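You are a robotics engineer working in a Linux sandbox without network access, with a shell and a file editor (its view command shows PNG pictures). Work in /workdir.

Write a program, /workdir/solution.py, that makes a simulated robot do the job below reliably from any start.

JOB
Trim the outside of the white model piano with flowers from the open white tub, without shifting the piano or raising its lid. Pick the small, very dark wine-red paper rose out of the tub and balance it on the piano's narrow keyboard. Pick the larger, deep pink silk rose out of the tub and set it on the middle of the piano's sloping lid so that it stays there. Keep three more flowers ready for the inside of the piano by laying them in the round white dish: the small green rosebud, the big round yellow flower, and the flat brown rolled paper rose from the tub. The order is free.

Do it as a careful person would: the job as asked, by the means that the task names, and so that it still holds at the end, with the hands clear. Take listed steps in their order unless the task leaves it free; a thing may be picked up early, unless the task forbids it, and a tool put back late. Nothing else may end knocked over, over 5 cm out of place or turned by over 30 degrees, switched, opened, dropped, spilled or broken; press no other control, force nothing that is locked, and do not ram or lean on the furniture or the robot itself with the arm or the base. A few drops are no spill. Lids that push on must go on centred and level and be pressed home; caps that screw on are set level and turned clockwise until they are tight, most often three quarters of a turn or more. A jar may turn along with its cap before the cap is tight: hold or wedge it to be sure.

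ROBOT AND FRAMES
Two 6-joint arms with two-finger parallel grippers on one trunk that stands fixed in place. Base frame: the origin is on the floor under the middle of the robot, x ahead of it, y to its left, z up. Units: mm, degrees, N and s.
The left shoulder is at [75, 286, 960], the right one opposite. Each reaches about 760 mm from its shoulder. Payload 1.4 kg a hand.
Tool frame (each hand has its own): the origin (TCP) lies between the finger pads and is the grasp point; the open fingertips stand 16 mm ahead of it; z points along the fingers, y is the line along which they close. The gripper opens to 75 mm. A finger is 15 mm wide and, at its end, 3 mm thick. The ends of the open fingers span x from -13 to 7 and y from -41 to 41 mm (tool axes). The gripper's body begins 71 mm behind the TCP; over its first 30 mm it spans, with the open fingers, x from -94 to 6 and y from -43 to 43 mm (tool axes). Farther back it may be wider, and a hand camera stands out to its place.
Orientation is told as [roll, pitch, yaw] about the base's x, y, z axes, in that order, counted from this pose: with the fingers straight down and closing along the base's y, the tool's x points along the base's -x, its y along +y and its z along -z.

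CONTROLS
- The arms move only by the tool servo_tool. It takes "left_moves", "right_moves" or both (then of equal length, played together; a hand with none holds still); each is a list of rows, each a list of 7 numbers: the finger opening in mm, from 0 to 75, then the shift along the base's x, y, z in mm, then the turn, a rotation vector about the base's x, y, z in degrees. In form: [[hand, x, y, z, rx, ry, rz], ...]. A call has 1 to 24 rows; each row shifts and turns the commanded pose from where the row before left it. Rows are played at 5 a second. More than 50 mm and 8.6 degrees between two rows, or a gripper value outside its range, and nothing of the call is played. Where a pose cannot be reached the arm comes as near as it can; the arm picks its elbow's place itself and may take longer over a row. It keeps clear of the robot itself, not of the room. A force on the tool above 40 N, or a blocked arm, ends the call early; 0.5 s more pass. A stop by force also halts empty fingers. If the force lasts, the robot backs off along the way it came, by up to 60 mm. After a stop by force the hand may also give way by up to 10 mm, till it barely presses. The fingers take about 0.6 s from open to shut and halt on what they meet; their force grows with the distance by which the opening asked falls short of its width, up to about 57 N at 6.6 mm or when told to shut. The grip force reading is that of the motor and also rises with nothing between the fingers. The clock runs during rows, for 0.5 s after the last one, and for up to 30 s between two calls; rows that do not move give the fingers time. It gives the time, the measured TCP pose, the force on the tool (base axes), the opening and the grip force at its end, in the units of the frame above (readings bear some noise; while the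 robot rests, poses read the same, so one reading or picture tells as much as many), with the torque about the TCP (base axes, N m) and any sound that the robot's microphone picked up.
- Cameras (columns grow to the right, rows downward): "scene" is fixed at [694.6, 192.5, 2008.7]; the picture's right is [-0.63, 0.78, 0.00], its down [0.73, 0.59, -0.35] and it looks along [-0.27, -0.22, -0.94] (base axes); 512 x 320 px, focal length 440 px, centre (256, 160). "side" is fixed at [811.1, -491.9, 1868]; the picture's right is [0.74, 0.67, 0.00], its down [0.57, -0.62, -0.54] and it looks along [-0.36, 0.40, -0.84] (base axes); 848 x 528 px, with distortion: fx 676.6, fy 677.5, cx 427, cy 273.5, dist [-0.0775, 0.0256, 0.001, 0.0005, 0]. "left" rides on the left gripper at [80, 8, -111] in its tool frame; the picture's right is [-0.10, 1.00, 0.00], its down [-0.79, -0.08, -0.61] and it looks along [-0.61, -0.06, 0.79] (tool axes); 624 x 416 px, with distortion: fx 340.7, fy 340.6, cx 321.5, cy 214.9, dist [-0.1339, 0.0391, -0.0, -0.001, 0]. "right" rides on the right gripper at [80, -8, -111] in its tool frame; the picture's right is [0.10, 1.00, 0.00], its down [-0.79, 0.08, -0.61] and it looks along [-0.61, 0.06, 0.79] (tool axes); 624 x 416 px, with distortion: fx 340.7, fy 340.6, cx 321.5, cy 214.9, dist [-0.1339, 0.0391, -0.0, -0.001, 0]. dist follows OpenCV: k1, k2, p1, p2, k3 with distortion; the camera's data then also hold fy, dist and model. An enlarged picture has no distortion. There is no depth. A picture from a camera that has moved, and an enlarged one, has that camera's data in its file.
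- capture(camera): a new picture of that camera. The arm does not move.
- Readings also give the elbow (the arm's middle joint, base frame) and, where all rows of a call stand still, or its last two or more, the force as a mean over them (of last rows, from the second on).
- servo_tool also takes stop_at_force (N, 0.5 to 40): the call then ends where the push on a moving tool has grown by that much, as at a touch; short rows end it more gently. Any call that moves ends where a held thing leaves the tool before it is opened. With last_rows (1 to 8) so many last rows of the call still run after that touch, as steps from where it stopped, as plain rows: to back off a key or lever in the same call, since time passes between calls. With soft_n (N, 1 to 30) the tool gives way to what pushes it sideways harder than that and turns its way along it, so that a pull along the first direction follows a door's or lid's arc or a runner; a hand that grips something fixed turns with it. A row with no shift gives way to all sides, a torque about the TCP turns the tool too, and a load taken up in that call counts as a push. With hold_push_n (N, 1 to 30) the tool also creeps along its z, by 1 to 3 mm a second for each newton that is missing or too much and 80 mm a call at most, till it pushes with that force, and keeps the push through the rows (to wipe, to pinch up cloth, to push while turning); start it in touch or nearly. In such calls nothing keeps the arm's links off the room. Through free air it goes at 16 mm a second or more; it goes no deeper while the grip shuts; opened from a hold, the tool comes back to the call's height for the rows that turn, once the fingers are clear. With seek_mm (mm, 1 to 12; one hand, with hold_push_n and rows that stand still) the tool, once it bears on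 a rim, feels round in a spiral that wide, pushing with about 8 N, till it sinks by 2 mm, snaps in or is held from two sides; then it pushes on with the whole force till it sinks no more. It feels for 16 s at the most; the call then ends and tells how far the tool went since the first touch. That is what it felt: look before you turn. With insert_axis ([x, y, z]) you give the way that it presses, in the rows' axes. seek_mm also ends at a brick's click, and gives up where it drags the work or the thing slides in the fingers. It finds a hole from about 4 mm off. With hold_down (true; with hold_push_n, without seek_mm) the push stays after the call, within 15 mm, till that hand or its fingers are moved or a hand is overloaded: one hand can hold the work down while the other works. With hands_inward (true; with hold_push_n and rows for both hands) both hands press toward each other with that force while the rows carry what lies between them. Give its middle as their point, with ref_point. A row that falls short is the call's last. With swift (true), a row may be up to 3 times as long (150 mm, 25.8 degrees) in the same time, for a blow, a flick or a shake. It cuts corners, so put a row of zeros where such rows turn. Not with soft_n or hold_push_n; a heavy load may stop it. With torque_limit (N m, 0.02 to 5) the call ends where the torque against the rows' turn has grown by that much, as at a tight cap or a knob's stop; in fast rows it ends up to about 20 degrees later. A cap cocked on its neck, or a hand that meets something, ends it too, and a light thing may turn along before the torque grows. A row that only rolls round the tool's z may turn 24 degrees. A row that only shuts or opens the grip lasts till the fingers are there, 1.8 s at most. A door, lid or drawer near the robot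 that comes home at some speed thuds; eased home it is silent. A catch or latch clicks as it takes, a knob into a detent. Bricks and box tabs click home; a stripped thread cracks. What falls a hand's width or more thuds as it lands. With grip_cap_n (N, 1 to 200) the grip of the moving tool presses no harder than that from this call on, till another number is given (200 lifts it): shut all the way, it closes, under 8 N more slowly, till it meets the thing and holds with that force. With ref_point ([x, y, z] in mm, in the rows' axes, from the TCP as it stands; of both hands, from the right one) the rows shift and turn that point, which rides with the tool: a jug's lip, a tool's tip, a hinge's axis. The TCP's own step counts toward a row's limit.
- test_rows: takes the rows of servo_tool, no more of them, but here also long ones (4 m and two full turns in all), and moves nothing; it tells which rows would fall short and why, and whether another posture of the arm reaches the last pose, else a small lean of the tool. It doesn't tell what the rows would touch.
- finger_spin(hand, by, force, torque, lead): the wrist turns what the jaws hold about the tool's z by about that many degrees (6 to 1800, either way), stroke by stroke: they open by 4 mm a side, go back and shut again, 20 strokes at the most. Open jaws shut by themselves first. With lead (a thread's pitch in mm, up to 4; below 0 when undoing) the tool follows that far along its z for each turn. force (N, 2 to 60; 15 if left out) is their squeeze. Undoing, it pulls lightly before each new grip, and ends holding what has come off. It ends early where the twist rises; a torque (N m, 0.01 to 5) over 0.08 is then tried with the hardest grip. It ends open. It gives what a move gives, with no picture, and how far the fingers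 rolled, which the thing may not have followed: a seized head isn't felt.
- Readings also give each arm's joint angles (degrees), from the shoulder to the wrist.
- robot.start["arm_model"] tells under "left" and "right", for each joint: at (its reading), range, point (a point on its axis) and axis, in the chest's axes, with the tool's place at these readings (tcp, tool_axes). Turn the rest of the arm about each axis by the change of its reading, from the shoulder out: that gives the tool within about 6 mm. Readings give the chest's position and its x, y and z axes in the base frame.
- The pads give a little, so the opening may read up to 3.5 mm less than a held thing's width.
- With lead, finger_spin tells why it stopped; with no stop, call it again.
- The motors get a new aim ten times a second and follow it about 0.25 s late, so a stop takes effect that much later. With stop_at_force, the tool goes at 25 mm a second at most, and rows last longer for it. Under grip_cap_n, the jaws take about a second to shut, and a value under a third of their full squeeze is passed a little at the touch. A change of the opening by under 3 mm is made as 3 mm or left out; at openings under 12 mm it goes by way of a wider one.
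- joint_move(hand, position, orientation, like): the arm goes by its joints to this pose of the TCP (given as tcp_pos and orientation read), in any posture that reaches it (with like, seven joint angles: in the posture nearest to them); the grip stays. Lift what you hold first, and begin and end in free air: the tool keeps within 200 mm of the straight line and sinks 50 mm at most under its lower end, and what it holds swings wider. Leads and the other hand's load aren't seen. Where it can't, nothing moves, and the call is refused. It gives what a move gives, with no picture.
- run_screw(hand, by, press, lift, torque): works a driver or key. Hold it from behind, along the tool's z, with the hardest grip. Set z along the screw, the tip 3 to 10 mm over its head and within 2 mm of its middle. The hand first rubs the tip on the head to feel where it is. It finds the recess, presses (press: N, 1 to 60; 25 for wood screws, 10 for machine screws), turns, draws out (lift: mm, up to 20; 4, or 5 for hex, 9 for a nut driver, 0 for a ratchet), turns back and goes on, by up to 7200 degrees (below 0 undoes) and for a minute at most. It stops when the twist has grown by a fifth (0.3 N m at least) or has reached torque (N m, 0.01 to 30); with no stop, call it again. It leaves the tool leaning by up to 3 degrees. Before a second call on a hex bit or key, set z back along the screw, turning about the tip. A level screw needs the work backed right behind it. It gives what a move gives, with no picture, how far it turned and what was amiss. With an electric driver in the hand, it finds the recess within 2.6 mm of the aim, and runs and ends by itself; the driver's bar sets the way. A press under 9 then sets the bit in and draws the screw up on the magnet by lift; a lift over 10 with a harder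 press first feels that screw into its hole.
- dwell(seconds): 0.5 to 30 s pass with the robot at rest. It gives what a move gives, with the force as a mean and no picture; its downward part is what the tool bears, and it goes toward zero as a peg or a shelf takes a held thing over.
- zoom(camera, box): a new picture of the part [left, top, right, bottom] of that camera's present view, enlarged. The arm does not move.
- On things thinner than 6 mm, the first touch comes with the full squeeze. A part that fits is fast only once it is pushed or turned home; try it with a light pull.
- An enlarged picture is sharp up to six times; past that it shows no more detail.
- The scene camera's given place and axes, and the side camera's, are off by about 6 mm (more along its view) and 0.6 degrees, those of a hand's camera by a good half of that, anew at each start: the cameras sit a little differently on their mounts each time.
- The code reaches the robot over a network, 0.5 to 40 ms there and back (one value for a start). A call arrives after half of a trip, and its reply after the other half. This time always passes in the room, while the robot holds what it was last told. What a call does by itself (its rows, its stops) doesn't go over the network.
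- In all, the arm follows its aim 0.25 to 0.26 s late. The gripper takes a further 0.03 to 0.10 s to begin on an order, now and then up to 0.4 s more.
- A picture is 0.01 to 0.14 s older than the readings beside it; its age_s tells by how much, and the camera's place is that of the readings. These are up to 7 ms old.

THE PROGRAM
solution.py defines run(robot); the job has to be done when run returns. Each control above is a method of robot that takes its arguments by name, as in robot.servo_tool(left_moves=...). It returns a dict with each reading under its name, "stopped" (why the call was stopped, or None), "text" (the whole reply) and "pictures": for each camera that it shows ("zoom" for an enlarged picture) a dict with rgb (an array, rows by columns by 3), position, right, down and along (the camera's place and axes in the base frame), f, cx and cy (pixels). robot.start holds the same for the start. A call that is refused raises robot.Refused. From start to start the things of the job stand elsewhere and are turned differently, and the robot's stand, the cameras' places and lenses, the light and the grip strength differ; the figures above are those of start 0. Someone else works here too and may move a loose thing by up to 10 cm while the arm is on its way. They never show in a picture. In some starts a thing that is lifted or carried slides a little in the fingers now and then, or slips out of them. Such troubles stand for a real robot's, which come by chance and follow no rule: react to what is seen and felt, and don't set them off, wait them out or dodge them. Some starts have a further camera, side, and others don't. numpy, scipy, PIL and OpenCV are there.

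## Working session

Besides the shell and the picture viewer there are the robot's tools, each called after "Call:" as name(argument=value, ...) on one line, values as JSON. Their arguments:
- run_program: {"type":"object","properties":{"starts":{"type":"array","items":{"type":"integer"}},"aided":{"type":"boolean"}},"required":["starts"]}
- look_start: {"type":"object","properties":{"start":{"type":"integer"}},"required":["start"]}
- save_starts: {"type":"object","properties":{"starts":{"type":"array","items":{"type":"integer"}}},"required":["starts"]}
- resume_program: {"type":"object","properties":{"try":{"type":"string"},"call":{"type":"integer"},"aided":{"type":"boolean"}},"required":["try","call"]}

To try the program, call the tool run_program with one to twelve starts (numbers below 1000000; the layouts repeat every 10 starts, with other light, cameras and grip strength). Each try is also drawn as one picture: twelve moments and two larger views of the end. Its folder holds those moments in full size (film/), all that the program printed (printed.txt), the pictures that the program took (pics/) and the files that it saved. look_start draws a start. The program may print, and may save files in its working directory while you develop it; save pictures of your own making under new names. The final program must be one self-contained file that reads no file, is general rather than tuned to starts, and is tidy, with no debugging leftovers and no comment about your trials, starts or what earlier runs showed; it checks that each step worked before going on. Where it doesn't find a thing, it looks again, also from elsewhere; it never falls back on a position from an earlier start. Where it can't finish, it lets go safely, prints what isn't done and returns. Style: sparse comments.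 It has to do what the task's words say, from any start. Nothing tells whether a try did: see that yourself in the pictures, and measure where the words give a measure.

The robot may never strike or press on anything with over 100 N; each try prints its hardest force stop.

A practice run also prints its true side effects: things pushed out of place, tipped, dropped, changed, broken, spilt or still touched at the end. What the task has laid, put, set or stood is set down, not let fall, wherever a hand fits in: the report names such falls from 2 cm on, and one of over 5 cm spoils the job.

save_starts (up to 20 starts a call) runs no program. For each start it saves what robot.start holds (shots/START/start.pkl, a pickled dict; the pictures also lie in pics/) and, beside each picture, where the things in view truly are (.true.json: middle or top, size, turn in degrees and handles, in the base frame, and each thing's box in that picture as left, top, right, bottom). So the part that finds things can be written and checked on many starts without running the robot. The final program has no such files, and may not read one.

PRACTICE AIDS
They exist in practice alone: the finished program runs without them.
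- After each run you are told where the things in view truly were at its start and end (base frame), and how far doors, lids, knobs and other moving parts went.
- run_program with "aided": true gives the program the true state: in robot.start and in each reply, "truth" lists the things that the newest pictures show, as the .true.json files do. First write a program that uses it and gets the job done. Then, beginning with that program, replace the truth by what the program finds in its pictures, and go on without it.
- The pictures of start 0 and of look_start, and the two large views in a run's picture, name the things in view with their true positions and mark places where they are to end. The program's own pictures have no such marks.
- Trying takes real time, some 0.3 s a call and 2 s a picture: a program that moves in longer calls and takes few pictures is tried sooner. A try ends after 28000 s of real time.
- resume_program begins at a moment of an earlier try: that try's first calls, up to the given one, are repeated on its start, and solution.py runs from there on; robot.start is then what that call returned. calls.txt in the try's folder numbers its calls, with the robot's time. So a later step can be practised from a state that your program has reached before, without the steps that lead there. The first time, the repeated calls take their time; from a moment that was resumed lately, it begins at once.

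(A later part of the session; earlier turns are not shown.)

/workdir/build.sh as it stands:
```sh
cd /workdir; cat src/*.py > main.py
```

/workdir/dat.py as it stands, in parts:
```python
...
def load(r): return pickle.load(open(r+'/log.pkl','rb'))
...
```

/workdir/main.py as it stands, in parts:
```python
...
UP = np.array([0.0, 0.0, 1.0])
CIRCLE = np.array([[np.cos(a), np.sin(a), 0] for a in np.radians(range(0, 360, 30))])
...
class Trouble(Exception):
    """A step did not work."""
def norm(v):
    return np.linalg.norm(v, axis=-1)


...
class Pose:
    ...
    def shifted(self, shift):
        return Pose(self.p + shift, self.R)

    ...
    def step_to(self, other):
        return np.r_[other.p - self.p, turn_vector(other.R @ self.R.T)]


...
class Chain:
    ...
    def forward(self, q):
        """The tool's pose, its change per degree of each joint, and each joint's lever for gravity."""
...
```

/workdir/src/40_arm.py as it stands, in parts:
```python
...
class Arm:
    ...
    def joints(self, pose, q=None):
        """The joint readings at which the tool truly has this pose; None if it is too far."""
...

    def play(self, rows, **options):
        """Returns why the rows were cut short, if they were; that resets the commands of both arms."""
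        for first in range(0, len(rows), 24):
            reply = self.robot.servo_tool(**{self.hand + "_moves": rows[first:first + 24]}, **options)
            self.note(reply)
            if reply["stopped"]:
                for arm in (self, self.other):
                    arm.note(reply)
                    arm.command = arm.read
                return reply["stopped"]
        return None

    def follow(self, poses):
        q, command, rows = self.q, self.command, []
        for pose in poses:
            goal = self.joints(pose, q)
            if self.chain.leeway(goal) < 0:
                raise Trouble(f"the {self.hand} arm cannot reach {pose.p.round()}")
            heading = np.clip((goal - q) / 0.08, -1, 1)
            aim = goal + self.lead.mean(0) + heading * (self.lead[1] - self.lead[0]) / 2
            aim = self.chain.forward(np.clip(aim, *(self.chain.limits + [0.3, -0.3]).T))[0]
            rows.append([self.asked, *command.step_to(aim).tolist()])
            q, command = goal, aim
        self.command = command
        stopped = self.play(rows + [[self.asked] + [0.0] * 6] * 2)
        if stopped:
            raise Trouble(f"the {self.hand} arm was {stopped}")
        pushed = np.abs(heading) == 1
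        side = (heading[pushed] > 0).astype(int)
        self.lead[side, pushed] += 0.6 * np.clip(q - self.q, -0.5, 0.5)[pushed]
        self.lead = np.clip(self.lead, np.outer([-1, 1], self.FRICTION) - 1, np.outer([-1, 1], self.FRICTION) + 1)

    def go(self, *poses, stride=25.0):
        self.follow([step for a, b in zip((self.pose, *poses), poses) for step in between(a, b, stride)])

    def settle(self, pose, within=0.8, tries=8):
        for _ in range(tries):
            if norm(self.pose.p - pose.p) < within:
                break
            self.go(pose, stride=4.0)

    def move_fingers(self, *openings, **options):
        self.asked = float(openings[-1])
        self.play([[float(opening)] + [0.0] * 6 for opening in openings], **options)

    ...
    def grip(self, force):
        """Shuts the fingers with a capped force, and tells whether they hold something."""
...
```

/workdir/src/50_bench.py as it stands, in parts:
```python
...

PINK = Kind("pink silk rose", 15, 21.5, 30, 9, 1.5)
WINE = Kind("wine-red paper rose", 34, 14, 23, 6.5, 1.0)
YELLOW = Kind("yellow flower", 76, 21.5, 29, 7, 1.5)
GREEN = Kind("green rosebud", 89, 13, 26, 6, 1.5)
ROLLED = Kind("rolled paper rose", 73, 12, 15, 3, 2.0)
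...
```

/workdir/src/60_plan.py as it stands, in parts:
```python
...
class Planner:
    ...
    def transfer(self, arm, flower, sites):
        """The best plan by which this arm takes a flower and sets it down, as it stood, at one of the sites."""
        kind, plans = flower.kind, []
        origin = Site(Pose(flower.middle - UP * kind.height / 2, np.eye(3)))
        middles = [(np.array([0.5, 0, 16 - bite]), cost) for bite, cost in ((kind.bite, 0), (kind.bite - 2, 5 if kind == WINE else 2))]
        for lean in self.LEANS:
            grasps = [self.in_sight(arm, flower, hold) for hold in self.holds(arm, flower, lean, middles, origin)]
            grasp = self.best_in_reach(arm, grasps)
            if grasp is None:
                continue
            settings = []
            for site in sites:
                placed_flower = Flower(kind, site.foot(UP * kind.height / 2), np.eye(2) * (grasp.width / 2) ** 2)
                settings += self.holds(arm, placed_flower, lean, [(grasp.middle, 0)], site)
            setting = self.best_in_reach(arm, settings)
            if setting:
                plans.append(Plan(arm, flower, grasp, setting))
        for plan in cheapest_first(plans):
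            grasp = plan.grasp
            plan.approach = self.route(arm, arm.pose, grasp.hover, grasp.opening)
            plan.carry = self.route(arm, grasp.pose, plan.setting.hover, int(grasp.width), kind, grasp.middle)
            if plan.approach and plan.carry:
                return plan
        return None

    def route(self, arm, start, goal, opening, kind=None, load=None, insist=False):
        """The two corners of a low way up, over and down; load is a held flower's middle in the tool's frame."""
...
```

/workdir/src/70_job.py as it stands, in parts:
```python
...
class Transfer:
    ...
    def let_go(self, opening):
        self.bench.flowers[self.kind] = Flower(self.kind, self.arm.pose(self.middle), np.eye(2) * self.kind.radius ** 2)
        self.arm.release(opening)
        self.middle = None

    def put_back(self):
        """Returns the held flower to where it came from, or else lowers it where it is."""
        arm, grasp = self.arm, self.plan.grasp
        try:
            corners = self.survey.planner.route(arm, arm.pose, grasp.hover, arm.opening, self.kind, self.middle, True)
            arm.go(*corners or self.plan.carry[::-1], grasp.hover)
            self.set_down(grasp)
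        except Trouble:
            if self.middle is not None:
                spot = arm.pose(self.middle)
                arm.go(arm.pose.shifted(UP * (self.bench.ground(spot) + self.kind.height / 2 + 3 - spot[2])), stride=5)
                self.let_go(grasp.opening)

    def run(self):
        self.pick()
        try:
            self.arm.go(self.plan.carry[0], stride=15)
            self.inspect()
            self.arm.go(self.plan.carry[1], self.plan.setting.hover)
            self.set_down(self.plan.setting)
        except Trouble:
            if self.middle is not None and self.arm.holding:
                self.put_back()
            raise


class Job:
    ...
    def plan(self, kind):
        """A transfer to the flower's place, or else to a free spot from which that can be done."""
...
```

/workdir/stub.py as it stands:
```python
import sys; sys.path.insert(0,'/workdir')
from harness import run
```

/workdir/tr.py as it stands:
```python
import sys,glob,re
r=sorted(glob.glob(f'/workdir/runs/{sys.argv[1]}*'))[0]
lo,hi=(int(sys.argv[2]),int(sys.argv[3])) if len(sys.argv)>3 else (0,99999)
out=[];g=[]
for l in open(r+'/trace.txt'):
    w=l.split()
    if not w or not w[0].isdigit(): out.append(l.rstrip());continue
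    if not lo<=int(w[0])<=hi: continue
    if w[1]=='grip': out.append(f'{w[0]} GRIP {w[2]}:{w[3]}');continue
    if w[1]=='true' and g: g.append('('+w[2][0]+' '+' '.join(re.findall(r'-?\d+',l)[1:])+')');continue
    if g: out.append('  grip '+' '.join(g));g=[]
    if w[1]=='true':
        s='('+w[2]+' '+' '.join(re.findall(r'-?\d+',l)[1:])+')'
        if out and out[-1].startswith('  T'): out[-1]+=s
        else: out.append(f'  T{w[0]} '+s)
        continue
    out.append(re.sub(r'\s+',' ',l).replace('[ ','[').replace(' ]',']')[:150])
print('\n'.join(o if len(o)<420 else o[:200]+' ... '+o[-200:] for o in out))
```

Call:
resume_program(try="054_start12", call=170, aided=true)

```text
start 12: the program ran to its end; ended at 221 s after 2 calls; force stops 0; side effects: bud green is still touched; picture: runs/066_start12/film.png
truly, at the start (base frame, mm): wine-red paper rose middle [584.0, -74.0, 775.0], turned -90.0 degrees; piano keyboard top [483.0, 47.0, 821.0], turned -60.0 degrees; pink silk rose middle [510.0, -100.0, 778.0], turned -90.0 degrees; piano lid top top [592.0, 135.0, 873.0], turned -60.0 degrees; green rosebud middle [385.0, -13.0, 773.0], turned 98.0 degrees; trinket dish middle [334.0, -121.0, 772.0], turned -123.0 degrees; yellow ranunculus middle [355.0, 51.0, 775.0], turned 101.0 degrees; rolled paper rose middle [584.0, -127.0, 771.0], turned -90.0 degrees; tall support block middle [520.0, 68.0, 853.0], turned -60.0 degrees; flower tub middle [530.0, -100.0, 789.0], turned -90.0 degrees; black tub lid middle [380.0, 260.0, 762.0], turned -90.0 degrees; piano lid middle [564.0, 113.0, 873.0], turned to 11.9 degrees (shut 12.0, open 96.0); model piano middle [570.0, 100.0, 808.0], turned -60.0 degrees; tall support block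 middle [625.0, 129.0, 853.0], turned -60.0 degrees
truly, at the end (base frame, mm): wine-red paper rose middle [584.0, -74.0, 775.0], turned -90.0 degrees; piano keyboard top [483.0, 47.0, 821.0], turned -60.0 degrees; pink silk rose middle [587.0, 131.0, 888.0], turned -67.0 degrees; piano lid top top [592.0, 135.0, 873.0], turned -60.0 degrees; green rosebud middle [443.0, 12.0, 810.0], turned 99.0 degrees; trinket dish middle [334.0, -121.0, 772.0], turned -123.0 degrees; yellow ranunculus middle [355.0, 51.0, 775.0], turned 101.0 degrees; rolled paper rose middle [328.0, -144.0, 776.0], turned -17.0 degrees; flower tub middle [530.0, -100.0, 789.0], turned -90.0 degrees; model piano middle [570.0, 100.0, 808.0], turned -60.0 degrees; piano lid middle [564.0, 113.0, 873.0], turned to 11.9 degrees (shut 12.0, open 96.0); tall support block middle [625.0, 129.0, 853.0], turned -60.0 degrees; black tub lid middle [380.0, 260.0, 762.0], turned -90.0 degrees; wooden plaque middle [350.0, 600.0, 766.0], turned -90.0 degrees; large wooden heart middle [759.0, 90.0, 761.0], turned -85.0 degrees; glass mixing mat middle [613.0, 318.0, 762.0], turned -90.0 degrees
truly, parts that move: piano lid turns from 12 (shut) to 96 (open) degrees: 11.9 at the start, 11.9 to 11.9 on the way, 11.9 at the end
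_pos: [236.9, 452.7, 997.7]
left_orientation: [0.4, -0.2, 28.8]
left_ft_force: [0.8, -1.1, -0.4]
left_mean force: [0.22, -0.07, -0.07]
left_moment: [-0.03, -0.02, 0.01]
left_opening: 57.2
left_gripper_force: 0.0
left_joint angles: [-38.7, 0.8, 0.0, 99.7, 79.2, 90.3, -9.9]
left_elbow: [79.2, 315.2, 1224.0]
right_tcp_pos: [303.7, -102.2, 827.4]
right_orientation: [1.1, -36.3, -10.6]
right_ft_force: [0.7, -0.1, 2.6]
right_mean force: [0.63, -0.77, 2.36]
right_moment: [0.01, 0.0
181 clock: 239.8
left_tcp_pos: [236.6, 452.8, 997.8]
left_orientation: [0.4, -0.2, 28.8]
left_ft_force: [-0.1, -0.1, 0.0]
left_mean force: [0.01, -0.2, 0.05]
left_moment: [0.01, -0.01, 0.0]
left_opening: 57.2
left_gripper_force: 0.0
left_joint angles: [-38.7, 0.8, 0.0, 99.7, 79.2, 90.3, -9.9]
left_elbow: [79.2, 315.2, 1224.0]
right_tcp_pos: [299.6, -107.9, 828.1]
right_orientation: [-0.2, -35.9, -10.2]
right_ft_force: [0.1, -0.6, 1.0]
right_mean force: [0.01, -0.42, 2.25]
right_moment: [-0.02, 0.07,
183 clock: 241.3
left_tcp_pos: [236.6, 452.8, 997.8]
left_orientation: [0.4, -0.2, 28.8]
left_ft_force: [1.2, 0.5, 0.3]
left_moment: [-0.02, 0.0, 0.01]
left_opening: 57.2
left_gripper_force: 0.0
left_joint angles: [-38.7, 0.8, 0.0, 99.7, 79.2, 90.3, -9.9]
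left_elbow: [79.2, 315.2, 1224.0]
right_tcp_pos: [298.5, -109.4, 827.8]
right_orientation: [-0.6, -35.7, -10.0]
right_ft_force: [-0.7, 0.2, 2.7]
right_moment: [-0.01, 0.02, -0.03]
right_opening: 20.2
right_gripper_force: 2.2
right_joint angles: [48
191 clock: 260.8
left_tcp_pos: [236.6, 452.8, 997.8]
left_orientation: [0.4, -0.2, 28.8]
left_ft_force: [-0.4, -0.4, -0.9]
left_mean force: [0.09, 0.04, 0.03]
left_moment: [0.0, 0.01, 0.04]
left_opening: 57.2
left_gripper_force: 0.1
left_joint angles: [-38.8, 0.8, 0.0, 99.7, 79.2, 90.3, -9.9]
left_elbow: [79.2, 315.2, 1224.0]
right_tcp_pos: [298.4, -110.7, 828.7]
right_orientation: [-0.4, -35.6, -10.1]
right_ft_force: [-0.2, 0.6, 2.9]
right_mean force: [-0.01, 0.69, 2.06]
right_moment: [-0.05, 0.0, 
196 clock: 273.2
left_tcp_pos: [236.6, 452.8, 997.9]
left_orientation: [0.4, -0.2, 28.8]
left_ft_force: [0.5, 0.5, -0.3]
left_mean force: [-0.08, 0.1, 0.37]
left_moment: [-0.02, 0.01, 0.01]
left_opening: 57.2
left_gripper_force: 0.1
left_joint angles: [-38.8, 0.8, 0.0, 99.7, 79.2, 90.3, -9.9]
left_elbow: [79.2, 315.2, 1224.0]
right_tcp_pos: [296.8, -112.9, 827.4]
right_orientation: [-1.0, -35.3, -9.9]
right_ft_force: [0.2, -0.7, 2.0]
right_mean force: [-0.75, -0.61, 1.91]
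right_moment: [-0.02, 0.02,
```

```bash
cd /workdir && head -c 2200 runs/066_start12/printed.txt; python - <<'E'
import pickle
start,log=pickle.load(open('/workdir/runs/054_start12/log.pkl','rb'))
print(start['arm_model']['right'])
for n in (171,173,181,196):
    t=log[n-1][2]['text']
    print(n,[l for l in t.split('\n') if not l.startswith(('left_','right_'))], log[n-1][2]['right_joint angles'],log[n-1][2]['right_elbow'])
E
```

```text
13
{'stopped': None, 'text': "right hand would fall short: row 11, 12, 13 (row 11: the arm would meet the robot's body; short by 5.0 mm and 0.0 degrees; no clear posture reaches the last pose from here; it does with the tool turned by [-6.0, 12.0, -6.0] degrees about the base axes)", 'right hand would fall short': "row 11, 12, 13 (row 11: the arm would meet the robot's body; short by 5.0 mm and 0.0 degrees; no clear posture reaches the last pose from here; it does with the tool turned by [-6.0, 12.0, -6.0] degrees about the base axes)", 'pictures': {}}
every row is in reach
171 clock: 224.1
left_tcp_pos: [236.9, 452.7, 997.7]
left_orientation: [0.4, -0.2, 28.8]
left_ft_force: [0.1, -0.9, 0.9]
left_mean force: [-0.2, -0.09, -0.38]
left_moment: [0.03, -0.04, 0.01]
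left_opening: 57.2
left_gripper_force: 0.0
left_joint angles: [-38.7, 0.8, 0.0, 99.7, 79.2, 90.3, -9.9]
left_elbow: [79.2, 315.2, 1224.0]
right_tcp_pos: [305.2, -102.1, 831.3]
right_orientation: [1.4, -36.3, -11.0]
right_ft_force: [3.3, 1.9, -1.2]
right_mean force: [1.79, 1.96, 0.47]
right_moment: [0.05, 0.03, 
173 clock: 225.2
left_tcp_pos: [236.9, 452.8, 997.7]
left_orientation: [0.4, -0.2, 28.8]
left_ft_force: [0.1, -0.3, 0.6]
left_moment: [0.03, -0.03, 0.0]
left_opening: 57.2
left_gripper_force: 0.0
left_joint angles: [-38.7, 0.8, 0.0, 99.7, 79.2, 90.3, -9.9]
left_elbow: [79.2, 315.2, 1224.0]
right_tcp_pos: [304.5, -102.5, 827.6]
right_orientation: [1.2, -36.1, -10.8]
right_ft_force: [0.4, -1.3, 2.1]
right_moment: [-0.02, 0.05, 0.01]
right_opening: 20.2
right_gripper_force: 1.7
right_joint angles: [48.
174 clock: 226.9
left_tcp_pos: [236.9, 452.7, 997.7]
left_orientation: [0.4, -0.2, 28.8]
left_ft_force: [0.8, -1.1, -0.4]
left_mean force: [0.22, -0.07, -0.07]
left_moment: [-0.03, -0.02, 0.01]
left_opening: 57.2
left_gripper_force: 0.0
left_joint angles: [-38.7, 0.8, 0.0, 99.7, 79.2, 90.3, -9.9]
left_elbow: [79.2, 315.2, 1224.0]
right_tcp_pos: [303.7, -102.2, 827.4]
right_orientation: [1.1, -36.3, -10.6]
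right_ft_force: [0.7, -0.1, 2.6]
right_mean force: [0.63, -0.77, 2.36]
right_moment: [0.01, 0.0
181 clock: 239.8
left_tcp_pos: [236.6, 452.8, 997.8]
left_orientation: [0.4, -0.2, 28.8]
left_ft_force: {'at': [28.51, 11.17, 0.0, 88.01, 80.54, 89.46, 28.35], 'range': [[-148.0, 173.0], [-88.0, 118.0], [0.0, 0.0], [2.0, 175.0], [-88.0, 88.0], [2.0, 178.0], [-118.0, 118.0]], 'point': [[60.0, -300.0, -40.9], [77.6, -290.4, 0.0], [77.6, -290.4, 0.0], [122.5, -266.0, 259.0], [343.5, -146.0, 279.1], [378.5, -127.0, 205.3], [343.8, -145.5, 169.8]], 'axis': [[0.0, 0.0, 1.0], [-0.4773, 0.8787, 0.0], [0.0, 0.0, 0.0], [-0.4773, 0.8787, 0.0], [-0.4773, 0.8787, 0.0], [-0.8787, -0.4773, -0.0048], [-0.0002, 0.0106, -0.9999]], 'slides': [False, False, False, False, False, False, False], 'tcp': [299.7, -144.2, 38.9], 'tool_axes': [[-1.0, -0.0028, 0.0002], [-0.0028, 0.9999, 0.0106], [-0.0002, 0.0106, -0.9999]]}
171 ['clock: 224.1', "right joints allow a turn about the tool's z of: [60.0, -180.0]", 'chest position: [-0.1, -0.1, 960.1]', 'chest axes: [[1.0, 0.0, 0.0], [0.0, 1.0, 0.0], [0.0, 0.0, 1.0]]'] [48.4, 7.4, 0.0, 136.2, 14.5, 119.7, 53.0] [96.3, -260.0, 1222.2]
173 ['clock: 225.2', "right hand out of reach, approached as far as the arm can: row 2 (row 2: the arm would meet the robot's body; short by 5.0 mm and 0.0 degrees)", "right joints allow a turn about the tool's z of: [60.0, -180.0]", 'chest position: [-0.1, -0.1, 960.1]', 'chest axes: [[1.0, 0.0, 0.0], [0.0, 1.0, 0.0], [0.0, 0.0, 1.0]]'] [48.4, 7.9, 0.0, 136.6, 13.9, 119.7, 53.0] [96.9, -258.1, 1221.1]
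181 ['clock: 239.8', "right joints allow a turn about the tool's z of: [60.0, -160.0]", 'chest position: [-0.1, -0.1, 960.1]', 'chest axes: [[1.0, 0.0, 0.0], [0.0, 1.0, 0.0], [0.0, 0.0, 1.0]]'] [48.7, 7.3, 0.0, 136.9, 15.5, 120.3, 53.5] [95.1, -260.0, 1221.9]
196 ['clock: 273.2', "right joints allow a turn about the tool's z of: [60.0, -160.0]", 'chest position: [-0.1, -0.1, 960.1]', 'chest axes: [[1.0, 0.0, 0.0], [0.0, 1.0, 0.0], [0.0, 0.0, 1.0]]'] [48.3, 6.9, 0.0, 137.4, 16.3, 120.0, 53.2] [94.1, -261.1, 1221.8]
```

```bash
cd /workdir && python - <<'E'
import re
def sub(path,a,b,n=1):
    s=open(path).read(); assert s.count(a)>=1,(path,a); open(path,'w').write(s.replace(a,b) if n==0 else s.replace(a,b,n))
A='src/40_arm.py'
sub(A,'''    def play(self, rows, **options):''','''    def admits(self, poses):
        """Whether the robot finds the way through these poses clear of its own body."""
        q, aims = self.q, [self.command]
        for pose in poses:
            q = self.joints(pose, q)
            if q is None:
                return False
            aims.append(self.chain.forward(q)[0])
        rows = [[self.asked, *a.step_to(b).tolist()] for a, b in zip(aims, aims[1:])]
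        return "fall short" not in self.robot.test_rows(**{self.hand + "_moves": rows})["text"]

    def play(self, rows, **options):''')
sub(A,'''            rows.append([self.asked, *command.step_to(aim).tolist()])
''','''            step = command.step_to(aim)
            count = int(max(norm(step[:3]) / 48, norm(step[3:]) / 8.2)) + 1
            rows += [[self.asked, *(step / count).tolist()]] * count
''')
sub(A,'''                break
            self.go(pose, stride=4.0)
''','''                break
            self.go(pose, stride=4.0)
        if norm(self.pose.p - pose.p) > within + 6:
            raise Trouble(f"the {self.hand} arm did not get to {pose.p.round()}")
''')
P='src/60_plan.py'
sub(P,'''            grasp = plan.grasp
            plan.approach = self.route(arm, arm.pose, grasp.hover, grasp.opening)
            plan.carry = self.route(arm, grasp.pose, plan.setting.hover, int(grasp.width), kind, grasp.middle)
            if plan.approach and plan.carry:
                return plan
''','''            grasp, setting = plan.grasp, plan.setting
            plan.approach = self.route(arm, arm.pose, grasp.hover, grasp.opening)
            plan.carry = self.route(arm, grasp.pose, setting.hover, int(grasp.width), kind, grasp.middle)
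            if plan.approach and plan.carry and arm.admits(
                    [*plan.approach, grasp.hover, grasp.pose.shifted(-8 * UP), *plan.carry, setting.hover, setting.pose.shifted(-8 * UP)]):
                return plan
''')
J='src/70_job.py'
sub(J,'''            if self.middle is not None:
                spot = arm.pose(self.middle)
                arm.go(arm.pose.shifted(UP * (self.bench.ground(spot) + self.kind.height / 2 + 3 - spot[2])), stride=5)
                self.let_go(grasp.opening)
''','''            if self.loaded():
                spot = arm.pose(self.middle)
                ground = self.bench.ground(spot + CIRCLE * self.kind.radius).max()
                with suppress(Trouble):
                    arm.go(arm.pose.shifted(UP * (ground + self.kind.height / 2 + 3 - spot[2])), stride=5)
                self.let_go(grasp.opening)
''')
sub(J,'''    def put_back(self):''','''    def loaded(self):
        return self.middle is not None and self.arm.grip(self.kind.squeeze)

    def put_back(self):''')
sub(J,'''            if self.middle is not None and self.arm.holding:
''','''            if self.loaded():
''')
B='src/50_bench.py'
sub(B,'21.5, 30, 9, 1.5)','21.5, 30, 9, 3.5)')
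sub(B,'21.5, 29, 7, 1.5)','21.5, 29, 7, 2.5)')
sub(B,'13, 26, 6, 1.5)','13, 26, 6, 2.0)')
E
sh build.sh; cp stub.py solution.py; python -c "import main"
```

```text
(no output)
```

Call:
run_program(starts=[1,12,13,15], aided=true)

```text
start 1: the program ran to its end; ended at 564 s after 361 calls; force stops 0; side effects: spare flower broken; picture: runs/067_start1/film.png
truly, at the start (base frame, mm): wine-red paper rose middle [534.0, -74.0, 775.0], turned -90.0 degrees; piano keyboard top [433.0, 47.0, 821.0], turned -60.0 degrees; pink silk rose middle [460.0, -100.0, 778.0], turned -90.0 degrees; piano lid top top [542.0, 135.0, 873.0], turned -60.0 degrees; green rosebud middle [316.0, -2.0, 773.0], turned 45.0 degrees; trinket dish middle [280.0, -111.0, 772.0], turned -118.0 degrees; yellow ranunculus middle [304.0, 116.0, 775.0], turned 32.0 degrees; rolled paper rose middle [534.0, -127.0, 771.0], turned -90.0 degrees; tall support block middle [470.0, 68.0, 853.0], turned -60.0 degrees; flower tub middle [480.0, -100.0, 789.0], turned -90.0 degrees; piano lid middle [514.0, 113.0, 873.0], turned to 11.9 degrees (shut 12.0, open 96.0); black tub lid middle [330.0, 260.0, 762.0], turned -90.0 degrees; model piano middle [520.0, 100.0, 808.0], turned -60.0 degrees; tall support block middle [575.0, 129.0, 853.0], turned -60.0 degrees
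truly, at the end (base frame, mm): wine-red paper rose middle [430.0, 46.0, 834.0], turned -103.0 degrees; piano keyboard top [433.0, 47.0, 821.0], turned -60.0 degrees; pink silk rose middle [479.0, 89.0, 886.0], turned 148.0 degrees; piano lid top top [542.0, 135.0, 873.0], turned -60.0 degrees; green rosebud middle [256.0, -105.0, 781.0], turned -20.0 degrees; trinket dish middle [278.0, -111.0, 772.0], turned -116.0 degrees; yellow ranunculus middle [291.0, -100.0, 783.0], turned 11.0 degrees; rolled paper rose middle [278.0, -131.0, 776.0], turned -91.0 degrees; wooden plaque middle [300.0, 600.0, 766.0], turned -90.0 degrees; black tub lid middle [330.0, 260.0, 762.0], turned -90.0 degrees; wooden craft stick middle [300.0, 700.0, 761.0], turned -90.0 degrees; low spacer block middle [563.0, 451.0, 768.0], turned -97.0 degrees; sanding block middle [300.0, 800.0, 776.0], turned -90.0 degrees; glass mixing mat middle [563.0, 318.0, 762.0], turned -90.0 degrees
truly, parts that move: piano lid turns from 12 (shut) to 96 (open) degrees: 11.9 at the start, 11.9 to 11.9 on the way, 11.9 at the end
the left arm was stopped in row 7 (left hand): the held thing left the tool; the commanded pose is now the measured one; looking again
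the pink silk rose is no longer where it was; looking again
the pink silk rose is no longer where it was; looking again
the pink silk rose is no longer where it was; looking again
the pink silk rose is no longer where it was; looking again
the pink silk rose is no longer where it was; looking again
not in place: pink silk rose

start 12: the program ran to its end; ended at 406 s after 310 calls; force stops 0; side effects: none; picture: runs/067_start12/film.png
truly, at the start (base frame, mm): wine-red paper rose middle [584.0, -74.0, 775.0], turned -90.0 degrees; piano keyboard top [483.0, 47.0, 821.0], turned -60.0 degrees; pink silk rose middle [510.0, -100.0, 778.0], turned -90.0 degrees; piano lid top top [592.0, 135.0, 873.0], turned -60.0 degrees; green rosebud middle [385.0, -13.0, 773.0], turned 98.0 degrees; trinket dish middle [334.0, -121.0, 772.0], turned -123.0 degrees; yellow ranunculus middle [355.0, 51.0, 775.0], turned 101.0 degrees; rolled paper rose middle [584.0, -127.0, 771.0], turned -90.0 degrees; tall support block middle [520.0, 68.0, 853.0], turned -60.0 degrees; flower tub middle [530.0, -100.0, 789.0], turned -90.0 degrees; black tub lid middle [380.0, 260.0, 762.0], turned -90.0 degrees; piano lid middle [564.0, 113.0, 873.0], turned to 11.9 degrees (shut 12.0, open 96.0); model piano middle [570.0, 100.0, 808.0], turned -60.0 degrees; tall support block middle [625.0, 129.0, 853.0], turned -60.0 degrees
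truly, at the end (base frame, mm): wine-red paper rose middle [482.0, 47.0, 833.0], turned -123.0 degrees; piano keyboard top [483.0, 47.0, 821.0], turned -60.0 degrees; pink silk rose middle [588.0, 135.0, 887.0], turned -155.0 degrees; piano lid top top [592.0, 135.0, 872.0], turned -60.0 degrees; green rosebud middle [313.0, -115.0, 781.0], turned 33.0 degrees; trinket dish middle [334.0, -121.0, 772.0], turned -122.0 degrees; yellow ranunculus middle [359.0, 35.0, 773.0], turned -25.0 degrees; rolled paper rose middle [331.0, -139.0, 776.0], turned -15.0 degrees; wooden plaque middle [350.0, 600.0, 766.0], turned -90.0 degrees; black tub lid middle [380.0, 260.0, 762.0], turned -90.0 degrees; wooden craft stick middle [350.0, 700.0, 761.0], turned -90.0 degrees; sanding block middle [350.0, 800.0, 776.0], turned -90.0 degrees; low spacer block middle [613.0, 451.0, 768.0], turned -97.0 degrees
truly, parts that move: piano lid turns from 12 (shut) to 96 (open) degrees: 11.9 at the start, 11.8 to 11.9 on the way, 11.8 at the end
the pink silk rose is no longer where it was; looking again
the left arm was stopped in row 6 (left hand): the held thing left the tool; the commanded pose is now the measured one; looking again
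the right arm was stopped in row 7 (right hand): the held thing left the tool; the commanded pose is now the measured one; looking again
all five flowers are in place

start 13: the program ran to its end; ended at 316 s after 250 calls; force stops 0; side effects: none; picture: runs/067_start13/film.png
truly, at the start (base frame, mm): wine-red paper rose middle [584.0, -74.0, 775.0], turned -90.0 degrees; piano keyboard top [483.0, 47.0, 821.0], turned -60.0 degrees; pink silk rose middle [510.0, -100.0, 778.0], turned -90.0 degrees; piano lid top top [592.0, 135.0, 873.0], turned -60.0 degrees; green rosebud middle [382.0, 13.0, 773.0], turned 127.0 degrees; trinket dish middle [359.0, -128.0, 772.0], turned 2.0 degrees; yellow ranunculus middle [354.0, 131.0, 775.0], turned 149.0 degrees; rolled paper rose middle [584.0, -127.0, 771.0], turned -90.0 degrees; tall support block middle [520.0, 68.0, 853.0], turned -60.0 degrees; black tub lid middle [380.0, 260.0, 762.0], turned -90.0 degrees; piano lid middle [564.0, 113.0, 873.0], turned to 11.9 degrees (shut 12.0, open 96.0); flower tub middle [530.0, -100.0, 789.0], turned -90.0 degrees; model piano middle [570.0, 100.0, 808.0], turned -60.0 degrees; tall support block middle [625.0, 129.0, 853.0], turned -60.0 degrees; glass mixing mat middle [613.0, 318.0, 762.0], turned -90.0 degrees
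truly, at the end (base frame, mm): wine-red paper rose middle [483.0, 46.0, 833.0], turned -126.0 degrees; piano keyboard top [483.0, 47.0, 821.0], turned -60.0 degrees; pink silk rose middle [582.0, 137.0, 886.0], turned -90.0 degrees; piano lid top top [592.0, 135.0, 873.0], turned -60.0 degrees; green rosebud middle [339.0, -118.0, 781.0], turned 62.0 degrees; trinket dish middle [359.0, -128.0, 772.0], turned 2.0 degrees; yellow ranunculus middle [375.0, -124.0, 783.0], turned 112.0 degrees; rolled paper rose middle [355.0, -149.0, 776.0], turned -26.0 degrees; wooden plaque middle [350.0, 600.0, 766.0], turned -90.0 degrees; black tub lid middle [380.0, 260.0, 762.0], turned -90.0 degrees; wooden craft stick middle [350.0, 700.0, 761.0], turned -90.0 degrees; sanding block middle [350.0, 800.0, 776.0], turned -90.0 degrees; low spacer block middle [613.0, 451.0, 768.0], turned -97.0 degrees
truly, parts that move: piano lid turns from 12 (shut) to 96 (open) degrees: 11.9 at the start, 11.9 to 11.9 on the way, 11.9 at the end
the wine-red paper rose is no longer where it was; looking again
all five flowers are in place

start 15: the program ran to its end; ended at 357 s after 285 calls; force stops 0; side effects: none; picture: runs/067_start15/film.png
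truly, at the start (base frame, mm): wine-red paper rose middle [584.0, -24.0, 775.0], turned -90.0 degrees; piano keyboard top [483.0, 97.0, 821.0], turned -60.0 degrees; pink silk rose middle [510.0, -50.0, 778.0], turned -90.0 degrees; piano lid top top [591.0, 185.0, 873.0], turned -60.0 degrees; green rosebud middle [383.0, 61.0, 773.0], turned 60.0 degrees; trinket dish middle [324.0, -99.0, 772.0], turned -73.0 degrees; yellow ranunculus middle [299.0, 61.0, 775.0], turned -12.0 degrees; rolled paper rose middle [584.0, -77.0, 771.0], turned -90.0 degrees; tall support block middle [520.0, 118.0, 853.0], turned -60.0 degrees; black tub lid middle [380.0, 310.0, 762.0], turned -90.0 degrees; piano lid middle [564.0, 163.0, 873.0], turned to 11.9 degrees (shut 12.0, open 96.0); flower tub middle [530.0, -50.0, 789.0], turned -90.0 degrees; model piano middle [570.0, 150.0, 808.0], turned -60.0 degrees; tall support block middle [625.0, 179.0, 853.0], turned -60.0 degrees
truly, at the end (base frame, mm): wine-red paper rose middle [482.0, 96.0, 833.0], turned -114.0 degrees; piano keyboard top [484.0, 97.0, 821.0], turned -60.0 degrees; pink silk rose middle [584.0, 182.0, 888.0], turned -75.0 degrees; piano lid top top [592.0, 186.0, 873.0], turned -60.0 degrees; green rosebud middle [303.0, -93.0, 781.0], turned -9.0 degrees; trinket dish middle [324.0, -99.0, 772.0], turned -73.0 degrees; yellow ranunculus middle [337.0, -92.0, 783.0], turned -42.0 degrees; rolled paper rose middle [319.0, -123.0, 776.0], turned -8.0 degrees; black tub lid middle [380.0, 310.0, 762.0], turned -90.0 degrees; wooden plaque middle [350.0, 650.0, 766.0], turned -90.0 degrees; wooden craft stick middle [350.0, 750.0, 761.0], turned -90.0 degrees
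truly, parts that move: piano lid turns from 12 (shut) to 96 (open) degrees: 11.9 at the start, 11.9 to 11.9 on the way, 11.9 at the end
all five flowers are in place
```

```bash
cd /workdir && python tr.py 067_start1/ 2>/dev/null | head -0; python - <<'E'
import re
s=open('/workdir/tr.py').read()
s=s.replace("r=sorted(glob.glob(f'/workdir/runs/{sys.argv[1]}*'))[0]","r=sorted(glob.glob(f'/workdir/runs/{sys.argv[1]}*'),key=len)[0]")
open('/workdir/tr.py','w').write(s)
E
python tr.py 067_start1 | grep -v -e sighted -e 'pick [0-9]' | cut -c1-260
```

```text
28 mount [83.3 -2.6 -111.6] 
41 mount [82. 13.2 -113.3] 
42 PLAN pink silk rose left (25, 0) 56 bite 9.0 7.7 7.6 [534.1 126.5 872.6] 
  T66 (wine 535 -75 775 -90 0)(rolled 535 -128 771 -90 0)(tub 481 -101 789 -90 0)
67 GRIP 34:3.5
67 @ pink true-est [3.8 6.8 0.6] tilt 0 held [-2.7 0. 5.6] 34 
  T68 (pink 463 -103 933 -91 6)
69 @ pink true-est [2.6 6.2 0.1] tilt 6 shift [0. 0. 0.] 1.0 drop 0.0 N 3.7 34 
70 STOPPED stopped in row 7 (left hand): the held thing left the tool; the commanded pose is now the measured one 
  T70 (pink 505 49 911 53 110)(pink 479 89 886 148 158)
72 GRIP 0:37.7
72 PRINT the left arm was stopped in row 7 (left hand): the held thing left the tool; the commanded pose is now the measured one; looking again 
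80 searching ['pink silk rose'] 
82 searching ['pink silk rose'] 
84 searching ['pink silk rose'] 
88 PLAN pink silk rose left (10, 0) 54 bite 9.0 7.3 6.9 [534.3 126.6 872.6] 
91 PRINT the pink silk rose is no longer where it was; looking again 
99 searching ['pink silk rose'] 
101 searching ['pink silk rose'] 
103 searching ['pink silk rose'] 
107 PLAN pink silk rose left (10, 0) 54 bite 9.0 7.3 6.9 [534.2 126.6 872.6] 
110 PRINT the pink silk rose is no longer where it was; looking again 
118 searching ['pink silk rose'] 
120 searching ['pink silk rose'] 
122 searching ['pink silk rose'] 
126 PLAN rolled paper rose right (0, -6) 40 bite 3.0 9.9 10.9 [273.5 -137.3 767.5] 
  T143 (rolled 534 -127 771 -89 0)
144 GRIP 22:4.8
144 @ rolled true-est [3.9 9.2 1.1] tilt 0 held [1.3 -0. 14.3] 22 
  T145 (rolled 535 -127 848 -90 1)
146 @ rolled true-est [4.2 8.6 2.] tilt 1 shift [0. 0. 0.] 1.0 drop 0.0 N 5.2 22 
  T147 (rolled 277 -135 811 -92 0)
148 @ rolled true-est [5.6 6.9 2.2] tilt 0 shift [0. 0. 0.] 0.84 drop 0.0 N 5.5 22 
148 check dish 0.6 1.0 [0.6 -0. 0.] 
  T149 (rolled 278 -132 791 -92 0)(rolled 279 -131 793 -92 0)
150 place 15 off [0.4 -1. 1.1] 
151 @ rolled true-est [5.3 7.3 2.3] tilt 0 shift [0. 0. 0.] 0.8 drop 0.0 N 5.3 22 
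  T152 (rolled 279 -131 782 -92 0)
152 place 5 off [-0.1 -1. -0.4] 
153 @ rolled true-est [5.6 7.2 2.3] tilt 0 shift [0.3 -0. 0.2] 0.74 drop 0.7 N 5.1 22 
  T154 (rolled 280 -131 779 -92 0)
154 place 0.8 off [0.7 -0.6 0.3] 
  T155 (rolled 280 -130 776 -92 0)
165 searching ['pink silk rose'] 
167 searching ['pink silk rose'] 
169 searching ['pink silk rose'] 
173 PLAN green rosebud right (10, 0) 42 bite 6.0 4.8 10.6 [252.5 -110.4 767.5] 
  T183 (green 317 -3 773 45 0)
184 GRIP 20:4.8
184 @ green true-est [4.5 4.1 0.5] tilt 0 held [-0.9 0. 7.7] 20 
  T185 (green 320 0 815 45 1)
186 @ green true-est [5. 4.2 0.5] tilt 1 shift [0. 0. 0.] 1.0 drop 0.0 N 4.7 20 
  T187 (green 258 -104 818 -19 1)
188 @ green true-est [5.6 4.8 0.5] tilt 1 shift [-0.6 1.3 -0.4] 0.49 drop -1.0 N 4.9 20 
188 check dish 0.65 1.0 [0.5 -0.1 0.] 
  T189 (green 258 -105 796 -19 1)
189 place 15 off [-0.4 -0.7 -0.] 
190 @ green true-est [5.7 5.7 0.2] tilt 1 shift [-0.9 1.3 -0.7] 0.5 drop -1.6 N 4.8 20 
  T191 (green 257 -106 786 -19 0)
191 place 5 off [-0.3 -0.2 0.] 
192 @ green true-est [4.9 4.8 0.5] tilt 0 shift [-0.6 1.3 -0.4] 0.48 drop -1.0 N 4.1 20 
  T193 (green 258 -105 781 -20 0)
193 place 0.8 off [-0. 0.2 -0.7] 
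  T194 (green 256 -105 781 -20 0)(dish 278 -111 772 -116 0)(rolled 278 -131 776 -91 0)
203 searching ['pink silk rose'] 
205 searching ['pink silk rose'] 
207 searching ['pink silk rose'] 
211 PLAN yellow flower right (5, 0) 56 bite 7.0 6.8 14.4 [286.4 -104.6 769.7] 
  T234 (yellow 305 116 775 30 1)
235 GRIP 34:2.5
235 @ yellow true-est [2.2 4.6 1.] tilt 1 held [1.7 0. 12.3] 34 
  T236 (yellow 305 115 826 30 1)
237 @ yellow true-est [3.1 3.7 -0.1] tilt 1 shift [0. 0. 0.] 1.0 drop 0.0 N 1.5 34 
  T238 (yellow 289 -99 817 12 1)
239 @ yellow true-est [4.5 5.3 -0.6] tilt 1 shift [0. 0. 0.] 0.88 drop 0.0 N 2.4 34 
239 check dish 0.63 1.0 [0.4 0. 0.] 
  T240 (yellow 291 -99 799 12 1)
240 place 15 off [0. 0.2 0.2] 
241 @ yellow true-est [4.7 5.3 -0.2] tilt 1 shift [0. 0. 0.] 0.88 drop 0.0 N 1.8 34 
  T242 (yellow 291 -99 789 12 1)
242 place 5 off [-0.4 0.1 -0.3] 
243 @ yellow true-est [5. 5.6 0.] tilt 1 shift [0. 0. 0.] 0.86 drop 0.0 N 2.2 34 
  T244 (yellow 291 -99 784 12 1)
244 place 0.8 off [-0.3 -0.5 -0.1] 
  T245 (yellow 291 -100 783 11 0)
254 searching ['pink silk rose'] 
256 searching ['pink silk rose'] 
258 searching ['pink silk rose'] 
262 PLAN wine-red paper rose right (45, 0) 44 bite 6.5 8.3 7.4 [427. 41.1 820.5] 
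  T272 (wine 536 -74 775 -91 4)
273 GRIP 24:1.4
273 @ wine true-est [4.9 6.7 1.] tilt 4 held [0.9 0. 8.9] 24 
  T274 (wine 535 -75 919 -91 5)
275 @ wine true-est [3.2 5.1 -1.2] tilt 5 shift [0. 0. 0.] 1.0 drop 0.0 N 0.6 24 
  T276 (wine 422 42 868 -113 5)
277 @ wine true-est [2.6 4.2 0.1] tilt 5 shift [0. 0. 0.] 0.81 drop 0.0 N 0.9 24 
277 keys [0.5 -1.4 0.5] 0.89 
  T278 (wine 422 41 849 -113 5)
278 place 15 off [0.6 1. 1.2] 
279 @ wine true-est [2.2 4.1 0.4] tilt 5 shift [0. 0. 0.] 0.8 drop 0.0 N 1.0 24 
279 keys [0.5 -1.6 0.4] 0.88 
  T280 (wine 424 44 836 -110 11)(wine 426 46 840 -110 11)(wine 426 45 839 -110 11)
283 place 5 off [0.2 1.3 0.5] 
284 @ wine true-est [2.2 3.8 1.1] tilt 11 shift [-1.8 -1.4 -1.2] 0.49 drop -2.1 N 3.5 18 
  T285 (wine 426 45 836 -109 13)(wine 428 46 835 -108 17)
286 place 0.8 off [0.3 0.3 0.4] 
  T287 (wine 430 46 834 -103 32)
297 searching ['pink silk rose'] 
299 searching ['pink silk rose'] 
301 searching ['pink silk rose'] 
305 PLAN pink silk rose left (10, 0) 53 bite 9.0 7.4 6.8 [534.5 126.5 872.6] 
308 PRINT the pink silk rose is no longer where it was; looking again 
316 searching ['pink silk rose'] 
318 searching ['pink silk rose'] 
320 searching ['pink silk rose'] 
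324 PLAN pink silk rose left (10, 0) 53 bite 9.0 7.3 6.9 [534.4 126.8 872.6] 
327 PRINT the pink silk rose is no longer where it was; looking again 
335 searching ['pink silk rose'] 
337 searching ['pink silk rose'] 
339 searching ['pink silk rose'] 
343 PLAN pink silk rose left (10, 0) 53 bite 9.0 7.4 6.8 [534.4 126.8 872.6] 
346 PRINT the pink silk rose is no longer where it was; looking again 
354 searching ['pink silk rose'] 
356 searching ['pink silk rose'] 
358 searching ['pink silk rose'] 
361 PRINT not in place: pink silk rose 
361 real 507 cpu 96 
```

```bash
cd /workdir && python tr.py 067_start12 | grep -v -e 'pick [0-9]' -e 'place [0-9]'| cut -c1-260
```

```text
33 mount [82.8 -6.8 -114.] 
46 mount [80.9 4.7 -113.8] 
47 PLAN pink silk rose left (30, 0) 57 bite 9.0 7.9 7.8 [580.5 131. 875.1] 
51 sighted [-1.1 -0. -0.] 
  T52 (pink 538 -111 778 -91 0)
54 sighted [12.3 12.8 3.2] 
56 PRINT the pink silk rose is no longer where it was; looking again 
68 PLAN pink silk rose left (40, 0) 57 bite 9.0 7.9 7.8 [580.4 130.9 875.1] 
74 sighted [1.6 -1.8 -0.6] 
  T81 (pink 537 -112 778 -91 0)
83 GRIP 37:1.7
83 @ pink true-est [4.7 0.3 -1.9] tilt 0 held [0.3 -0. 6.2] 37 
  T84 (pink 538 -114 939 -92 7)
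85 @ pink true-est [4.8 -0.7 -3.1] tilt 7 shift [0. 0. 0.] 1.0 drop 0.0 N 2.5 37 
  T86 (pink 583 134 922 -68 12)
87 @ pink true-est [5.4 -1.4 -2.8] tilt 12 shift [0. 0. 0.] 0.62 drop 0.0 N 2.1 37 
87 check piano 0.49 0.65 [-0.6 4.1 0.] 
88 STOPPED stopped in row 6 (left hand): the held thing left the tool; the commanded pose is now the measured one 
  T88 (pink 585 130 889 -67 18)(pink 585 129 890 -67 22)(pink 584 128 890 -63 29)
92 GRIP 19:4.8
  T93 (pink 530 -107 794 -85 43)
94 @ pink true-est [0. 1.8 -17.1] tilt 43 shift [-9.4 4.7 -6.1] 0.44 drop -11.6 N 4.4 19 
  T95 (pink 533 -110 780 -86 44)(rolled 584 -128 771 -90 0)(tub 530 -101 789 -90 0)
96 @ pink true-est [0.7 2.4 -16.7] tilt 44 shift [10.4 3. 7.1] 0.32 drop 13.1 N 3.9 19 
  T97 (wine 585 -76 775 -90 0)(pink 537 -114 781 -94 50)(rolled 585 -129 771 -90 0)(tub 531 -102 789 -90 0)(wine 586 -77 775 -90 0)(pink 538 -115 781 -94 50)(rolled 586 -130 771 -90 0)(tub 532 -103 78 ... e 586 -79 775 -90 0)(pink 541 -112 783 -107 58)(rolled 
106 GRIP 18:3.1
  T107 (pink 545 -115 783 -138 70)(wine 581 -77 775 -89 0)(pink 534 -92 778 -132 0)(rolled 581 -130 771 -90 0)(tub 526 -103 789 -90 0)
108 PRINT the left arm was stopped in row 6 (left hand): the held thing left the tool; the commanded pose is now the measured one; looking again 
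120 PLAN pink silk rose left (40, 0) 57 bite 9.0 10.5 7.8 [580.8 130.7 875.1] 
124 sighted [4.1 3.4 2.1] 
127 sighted [5. 2.2 0.7] 
  T131 (wine 580 -76 775 -89 0)(pink 534 -91 778 -132 0)(rolled 580 -129 771 -90 0)(tub 525 -102 789 -90 0)(pink 534 -90 778 -133 0)(rolled 580 -128 771 -91 0)(tub 525 -101 789 -90 0)
  T140 (wine 581 -76 775 -90 0)(pink 535 -96 778 -136 0)(rolled 581 -129 771 -91 0)(tub 526 -102 789 -90 0)
142 GRIP 32:3.2
142 @ pink true-est [6.8 0. -1.9] tilt 0 held [4.9 0. 7.3] 32 
  T143 (pink 532 -90 932 -136 11)
144 @ pink true-est [7.6 2. -2.5] tilt 11 shift [0. 0. 0.] 1.0 drop 0.0 N 4.0 32 
  T145 (pink 582 135 916 -153 11)
146 @ pink true-est [7.6 1.9 -1.7] tilt 11 shift [0. 0. 0.] 0.76 drop 0.0 N 4.1 32 
146 check piano 0.53 0.64 [-1.2 2.3 0.] 
  T147 (pink 583 135 895 -153 10)(pink 586 135 901 -154 11)
149 @ pink true-est [7.1 1.5 -3.1] tilt 11 shift [0. 0. 0.] 0.75 drop 0.0 N 3.3 32 
  T150 (pink 586 135 893 -153 11)
151 @ pink true-est [7.5 1.4 -1.8] tilt 11 shift [0. 0. 0.] 0.77 drop 0.0 N 3.7 32 
  T152 (pink 585 134 887 -154 11)(pink 587 135 889 -153 11)
  T154 (pink 588 135 887 -155 12)
166 PLAN rolled paper rose right (20, -6) 33 bite 1.0 10.8 10.4 [322.2 -143.5 769.9] 
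169 sighted [2.6 1.8 0.5] 
173 sighted [2.5 1.4 0.3] 
175 sighted [2.3 0.5 0.1] 
177 sighted [2.7 0. 0.] 
  T179 (rolled 581 -132 771 -89 0)
180 GRIP 24:6.5
180 @ rolled true-est [6.7 1. -1.5] tilt 0 held [1. 0. 15.7] 24 
  T181 (rolled 582 -131 843 -88 5)
182 @ rolled true-est [9.9 2.1 -2.4] tilt 5 shift [0. 0. 0.] 1.0 drop 0.0 N 6.3 24 
  T183 (rolled 329 -143 806 -16 1)
184 @ rolled true-est [9.2 4.1 -3.] tilt 1 shift [0. 0. 0.] 0.86 drop 0.0 N 6.6 24 
184 check dish 0.66 1.0 [0.3 0.2 0.] 
  T185 (rolled 330 -140 789 -16 1)
186 @ rolled true-est [9.2 5. -2.8] tilt 1 shift [0. 0. 0.] 0.83 drop 0.0 N 5.8 24 
  T187 (rolled 330 -140 779 -16 1)(rolled 329 -140 778 -15 1)(rolled 334 -137 780 -15 1)(rolled 329 -139 778 -15 1)(rolled 332 -138 780 -15 0)(rolled 332 -138 779 -15 0)
193 @ rolled true-est [9.6 4.8 -3.6] tilt 0 shift [0.3 -0. 0.2] 0.8 drop 0.5 N 5.7 24 
  T194 (rolled 331 -138 776 -15 0)
208 PLAN green rosebud right (0, 0) 41 bite 6.0 4.5 11.1 [304.2 -116.5 769.9] 
211 sighted [-0.3 -1.9 -0.3] 
213 sighted [-0.3 -1.9 -0.4] 
215 sighted [-0.4 -1.9 -0.2] 
217 sighted [-0.3 -1.7 -0.1] 
219 GRIP 25:1.5
219 @ green true-est [7.1 0.7 -1.9] tilt 0 held [-0.9 0. 7.7] 25 
  T220 (green 387 -10 813 98 0)
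221 @ green true-est [6.5 1.1 -2.3] tilt 0 shift [0. 0. 0.] 1.0 drop 0.0 N 0.9 25 
  T222 (green 312 -112 819 33 1)
223 @ green true-est [7.7 2. -1.9] tilt 1 shift [0. 0.4 0.] 0.54 drop 0.0 N 0.7 25 
223 check dish 0.6 1.0 [0.4 -0.1 0.] 
  T224 (green 312 -114 794 33 1)(green 310 -115 795 33 1)(green 314 -113 797 33 1)(green 311 -115 795 33 1)
228 @ green true-est [7.9 1.7 -2.4] tilt 1 shift [0. 0. 0.] 0.61 drop 0.0 N 1.0 25 
  T229 (green 312 -115 786 33 1)
230 @ green true-est [7.6 2.3 -2.5] tilt 1 shift [0. 0. 0.] 0.63 drop 0.0 N 1.1 25 
  T231 (green 313 -115 782 33 1)
  T232 (green 313 -115 781 33 0)(rolled 331 -139 776 -15 0)
244 PLAN yellow flower right (20, 0) 59 bite 7.0 7.4 15.3 [339.9 -110.6 772.2] 
248 sighted [0.1 -1.6 -0.3] 
250 sighted [0.2 -1.5 -0.4] 
252 sighted [-0.1 -1.8 -0.3] 
254 sighted [-0.2 -2.1 -0.1] 
  T255 (yellow 355 52 775 102 1)(yellow 355 52 775 99 2)
257 GRIP 33:3.6
257 @ yellow true-est [6.7 0.2 -1.4] tilt 3 held [-2.6 0. 6.1] 33 
258 STOPPED stopped in row 7 (right hand): the held thing left the tool; the commanded pose is now the measured one 
  T258 (yellow 358 34 773 -26 160)(yellow 359 35 773 -25 159)
260 GRIP 0:29.6
260 PRINT the right arm was stopped in row 7 (right hand): the held thing left the tool; the commanded pose is now the measured one; looking again 
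272 PLAN wine-red paper rose right (45, 0) 43 bite 6.5 8.2 7.3 [474.4 44.2 822.9] 
276 sighted [3.4 -0.7 -0.3] 
279 sighted [-1.1 -0.7 -0.2] 
  T284 (wine 581 -75 775 -92 5)
285 GRIP 24:1.1
285 @ wine true-est [6. 2.6 -1.4] tilt 5 held [-1.4 0. 8.7] 24 
  T286 (wine 581 -75 921 -92 5)
287 @ wine true-est [7.7 2.8 -2.9] tilt 5 shift [0. 0. 0.] 1.0 drop 0.0 N 1.3 24 
  T288 (wine 475 41 867 -115 5)
289 @ wine true-est [8.7 1.8 -3.7] tilt 5 shift [0. 0. 0.] 0.8 drop 0.0 N 1.2 24 
289 keys [-0.7 -1.8 0.3] 0.94 
  T290 (wine 475 40 845 -115 5)
291 @ wine true-est [9.3 1.7 -3.6] tilt 5 shift [0. 0. 0.] 0.91 drop 0.0 N 1.2 24 
291 keys [-0.7 -1.6 0.2] 0.94 
  T292 (wine 481 46 838 -115 5)(wine 480 45 837 -115 7)(wine 479 45 836 -115 7)
295 @ wine true-est [8.5 1.9 -2.8] tilt 7 shift [0. 0. 0.] 0.82 drop 0.0 N 1.1 24 
  T296 (wine 481 46 835 -112 11)(piano 571 100 808 -60 0)
  T298 (wine 482 47 833 -123 6)
310 PRINT all five flowers are in place 
310 real 394 cpu 68 
```

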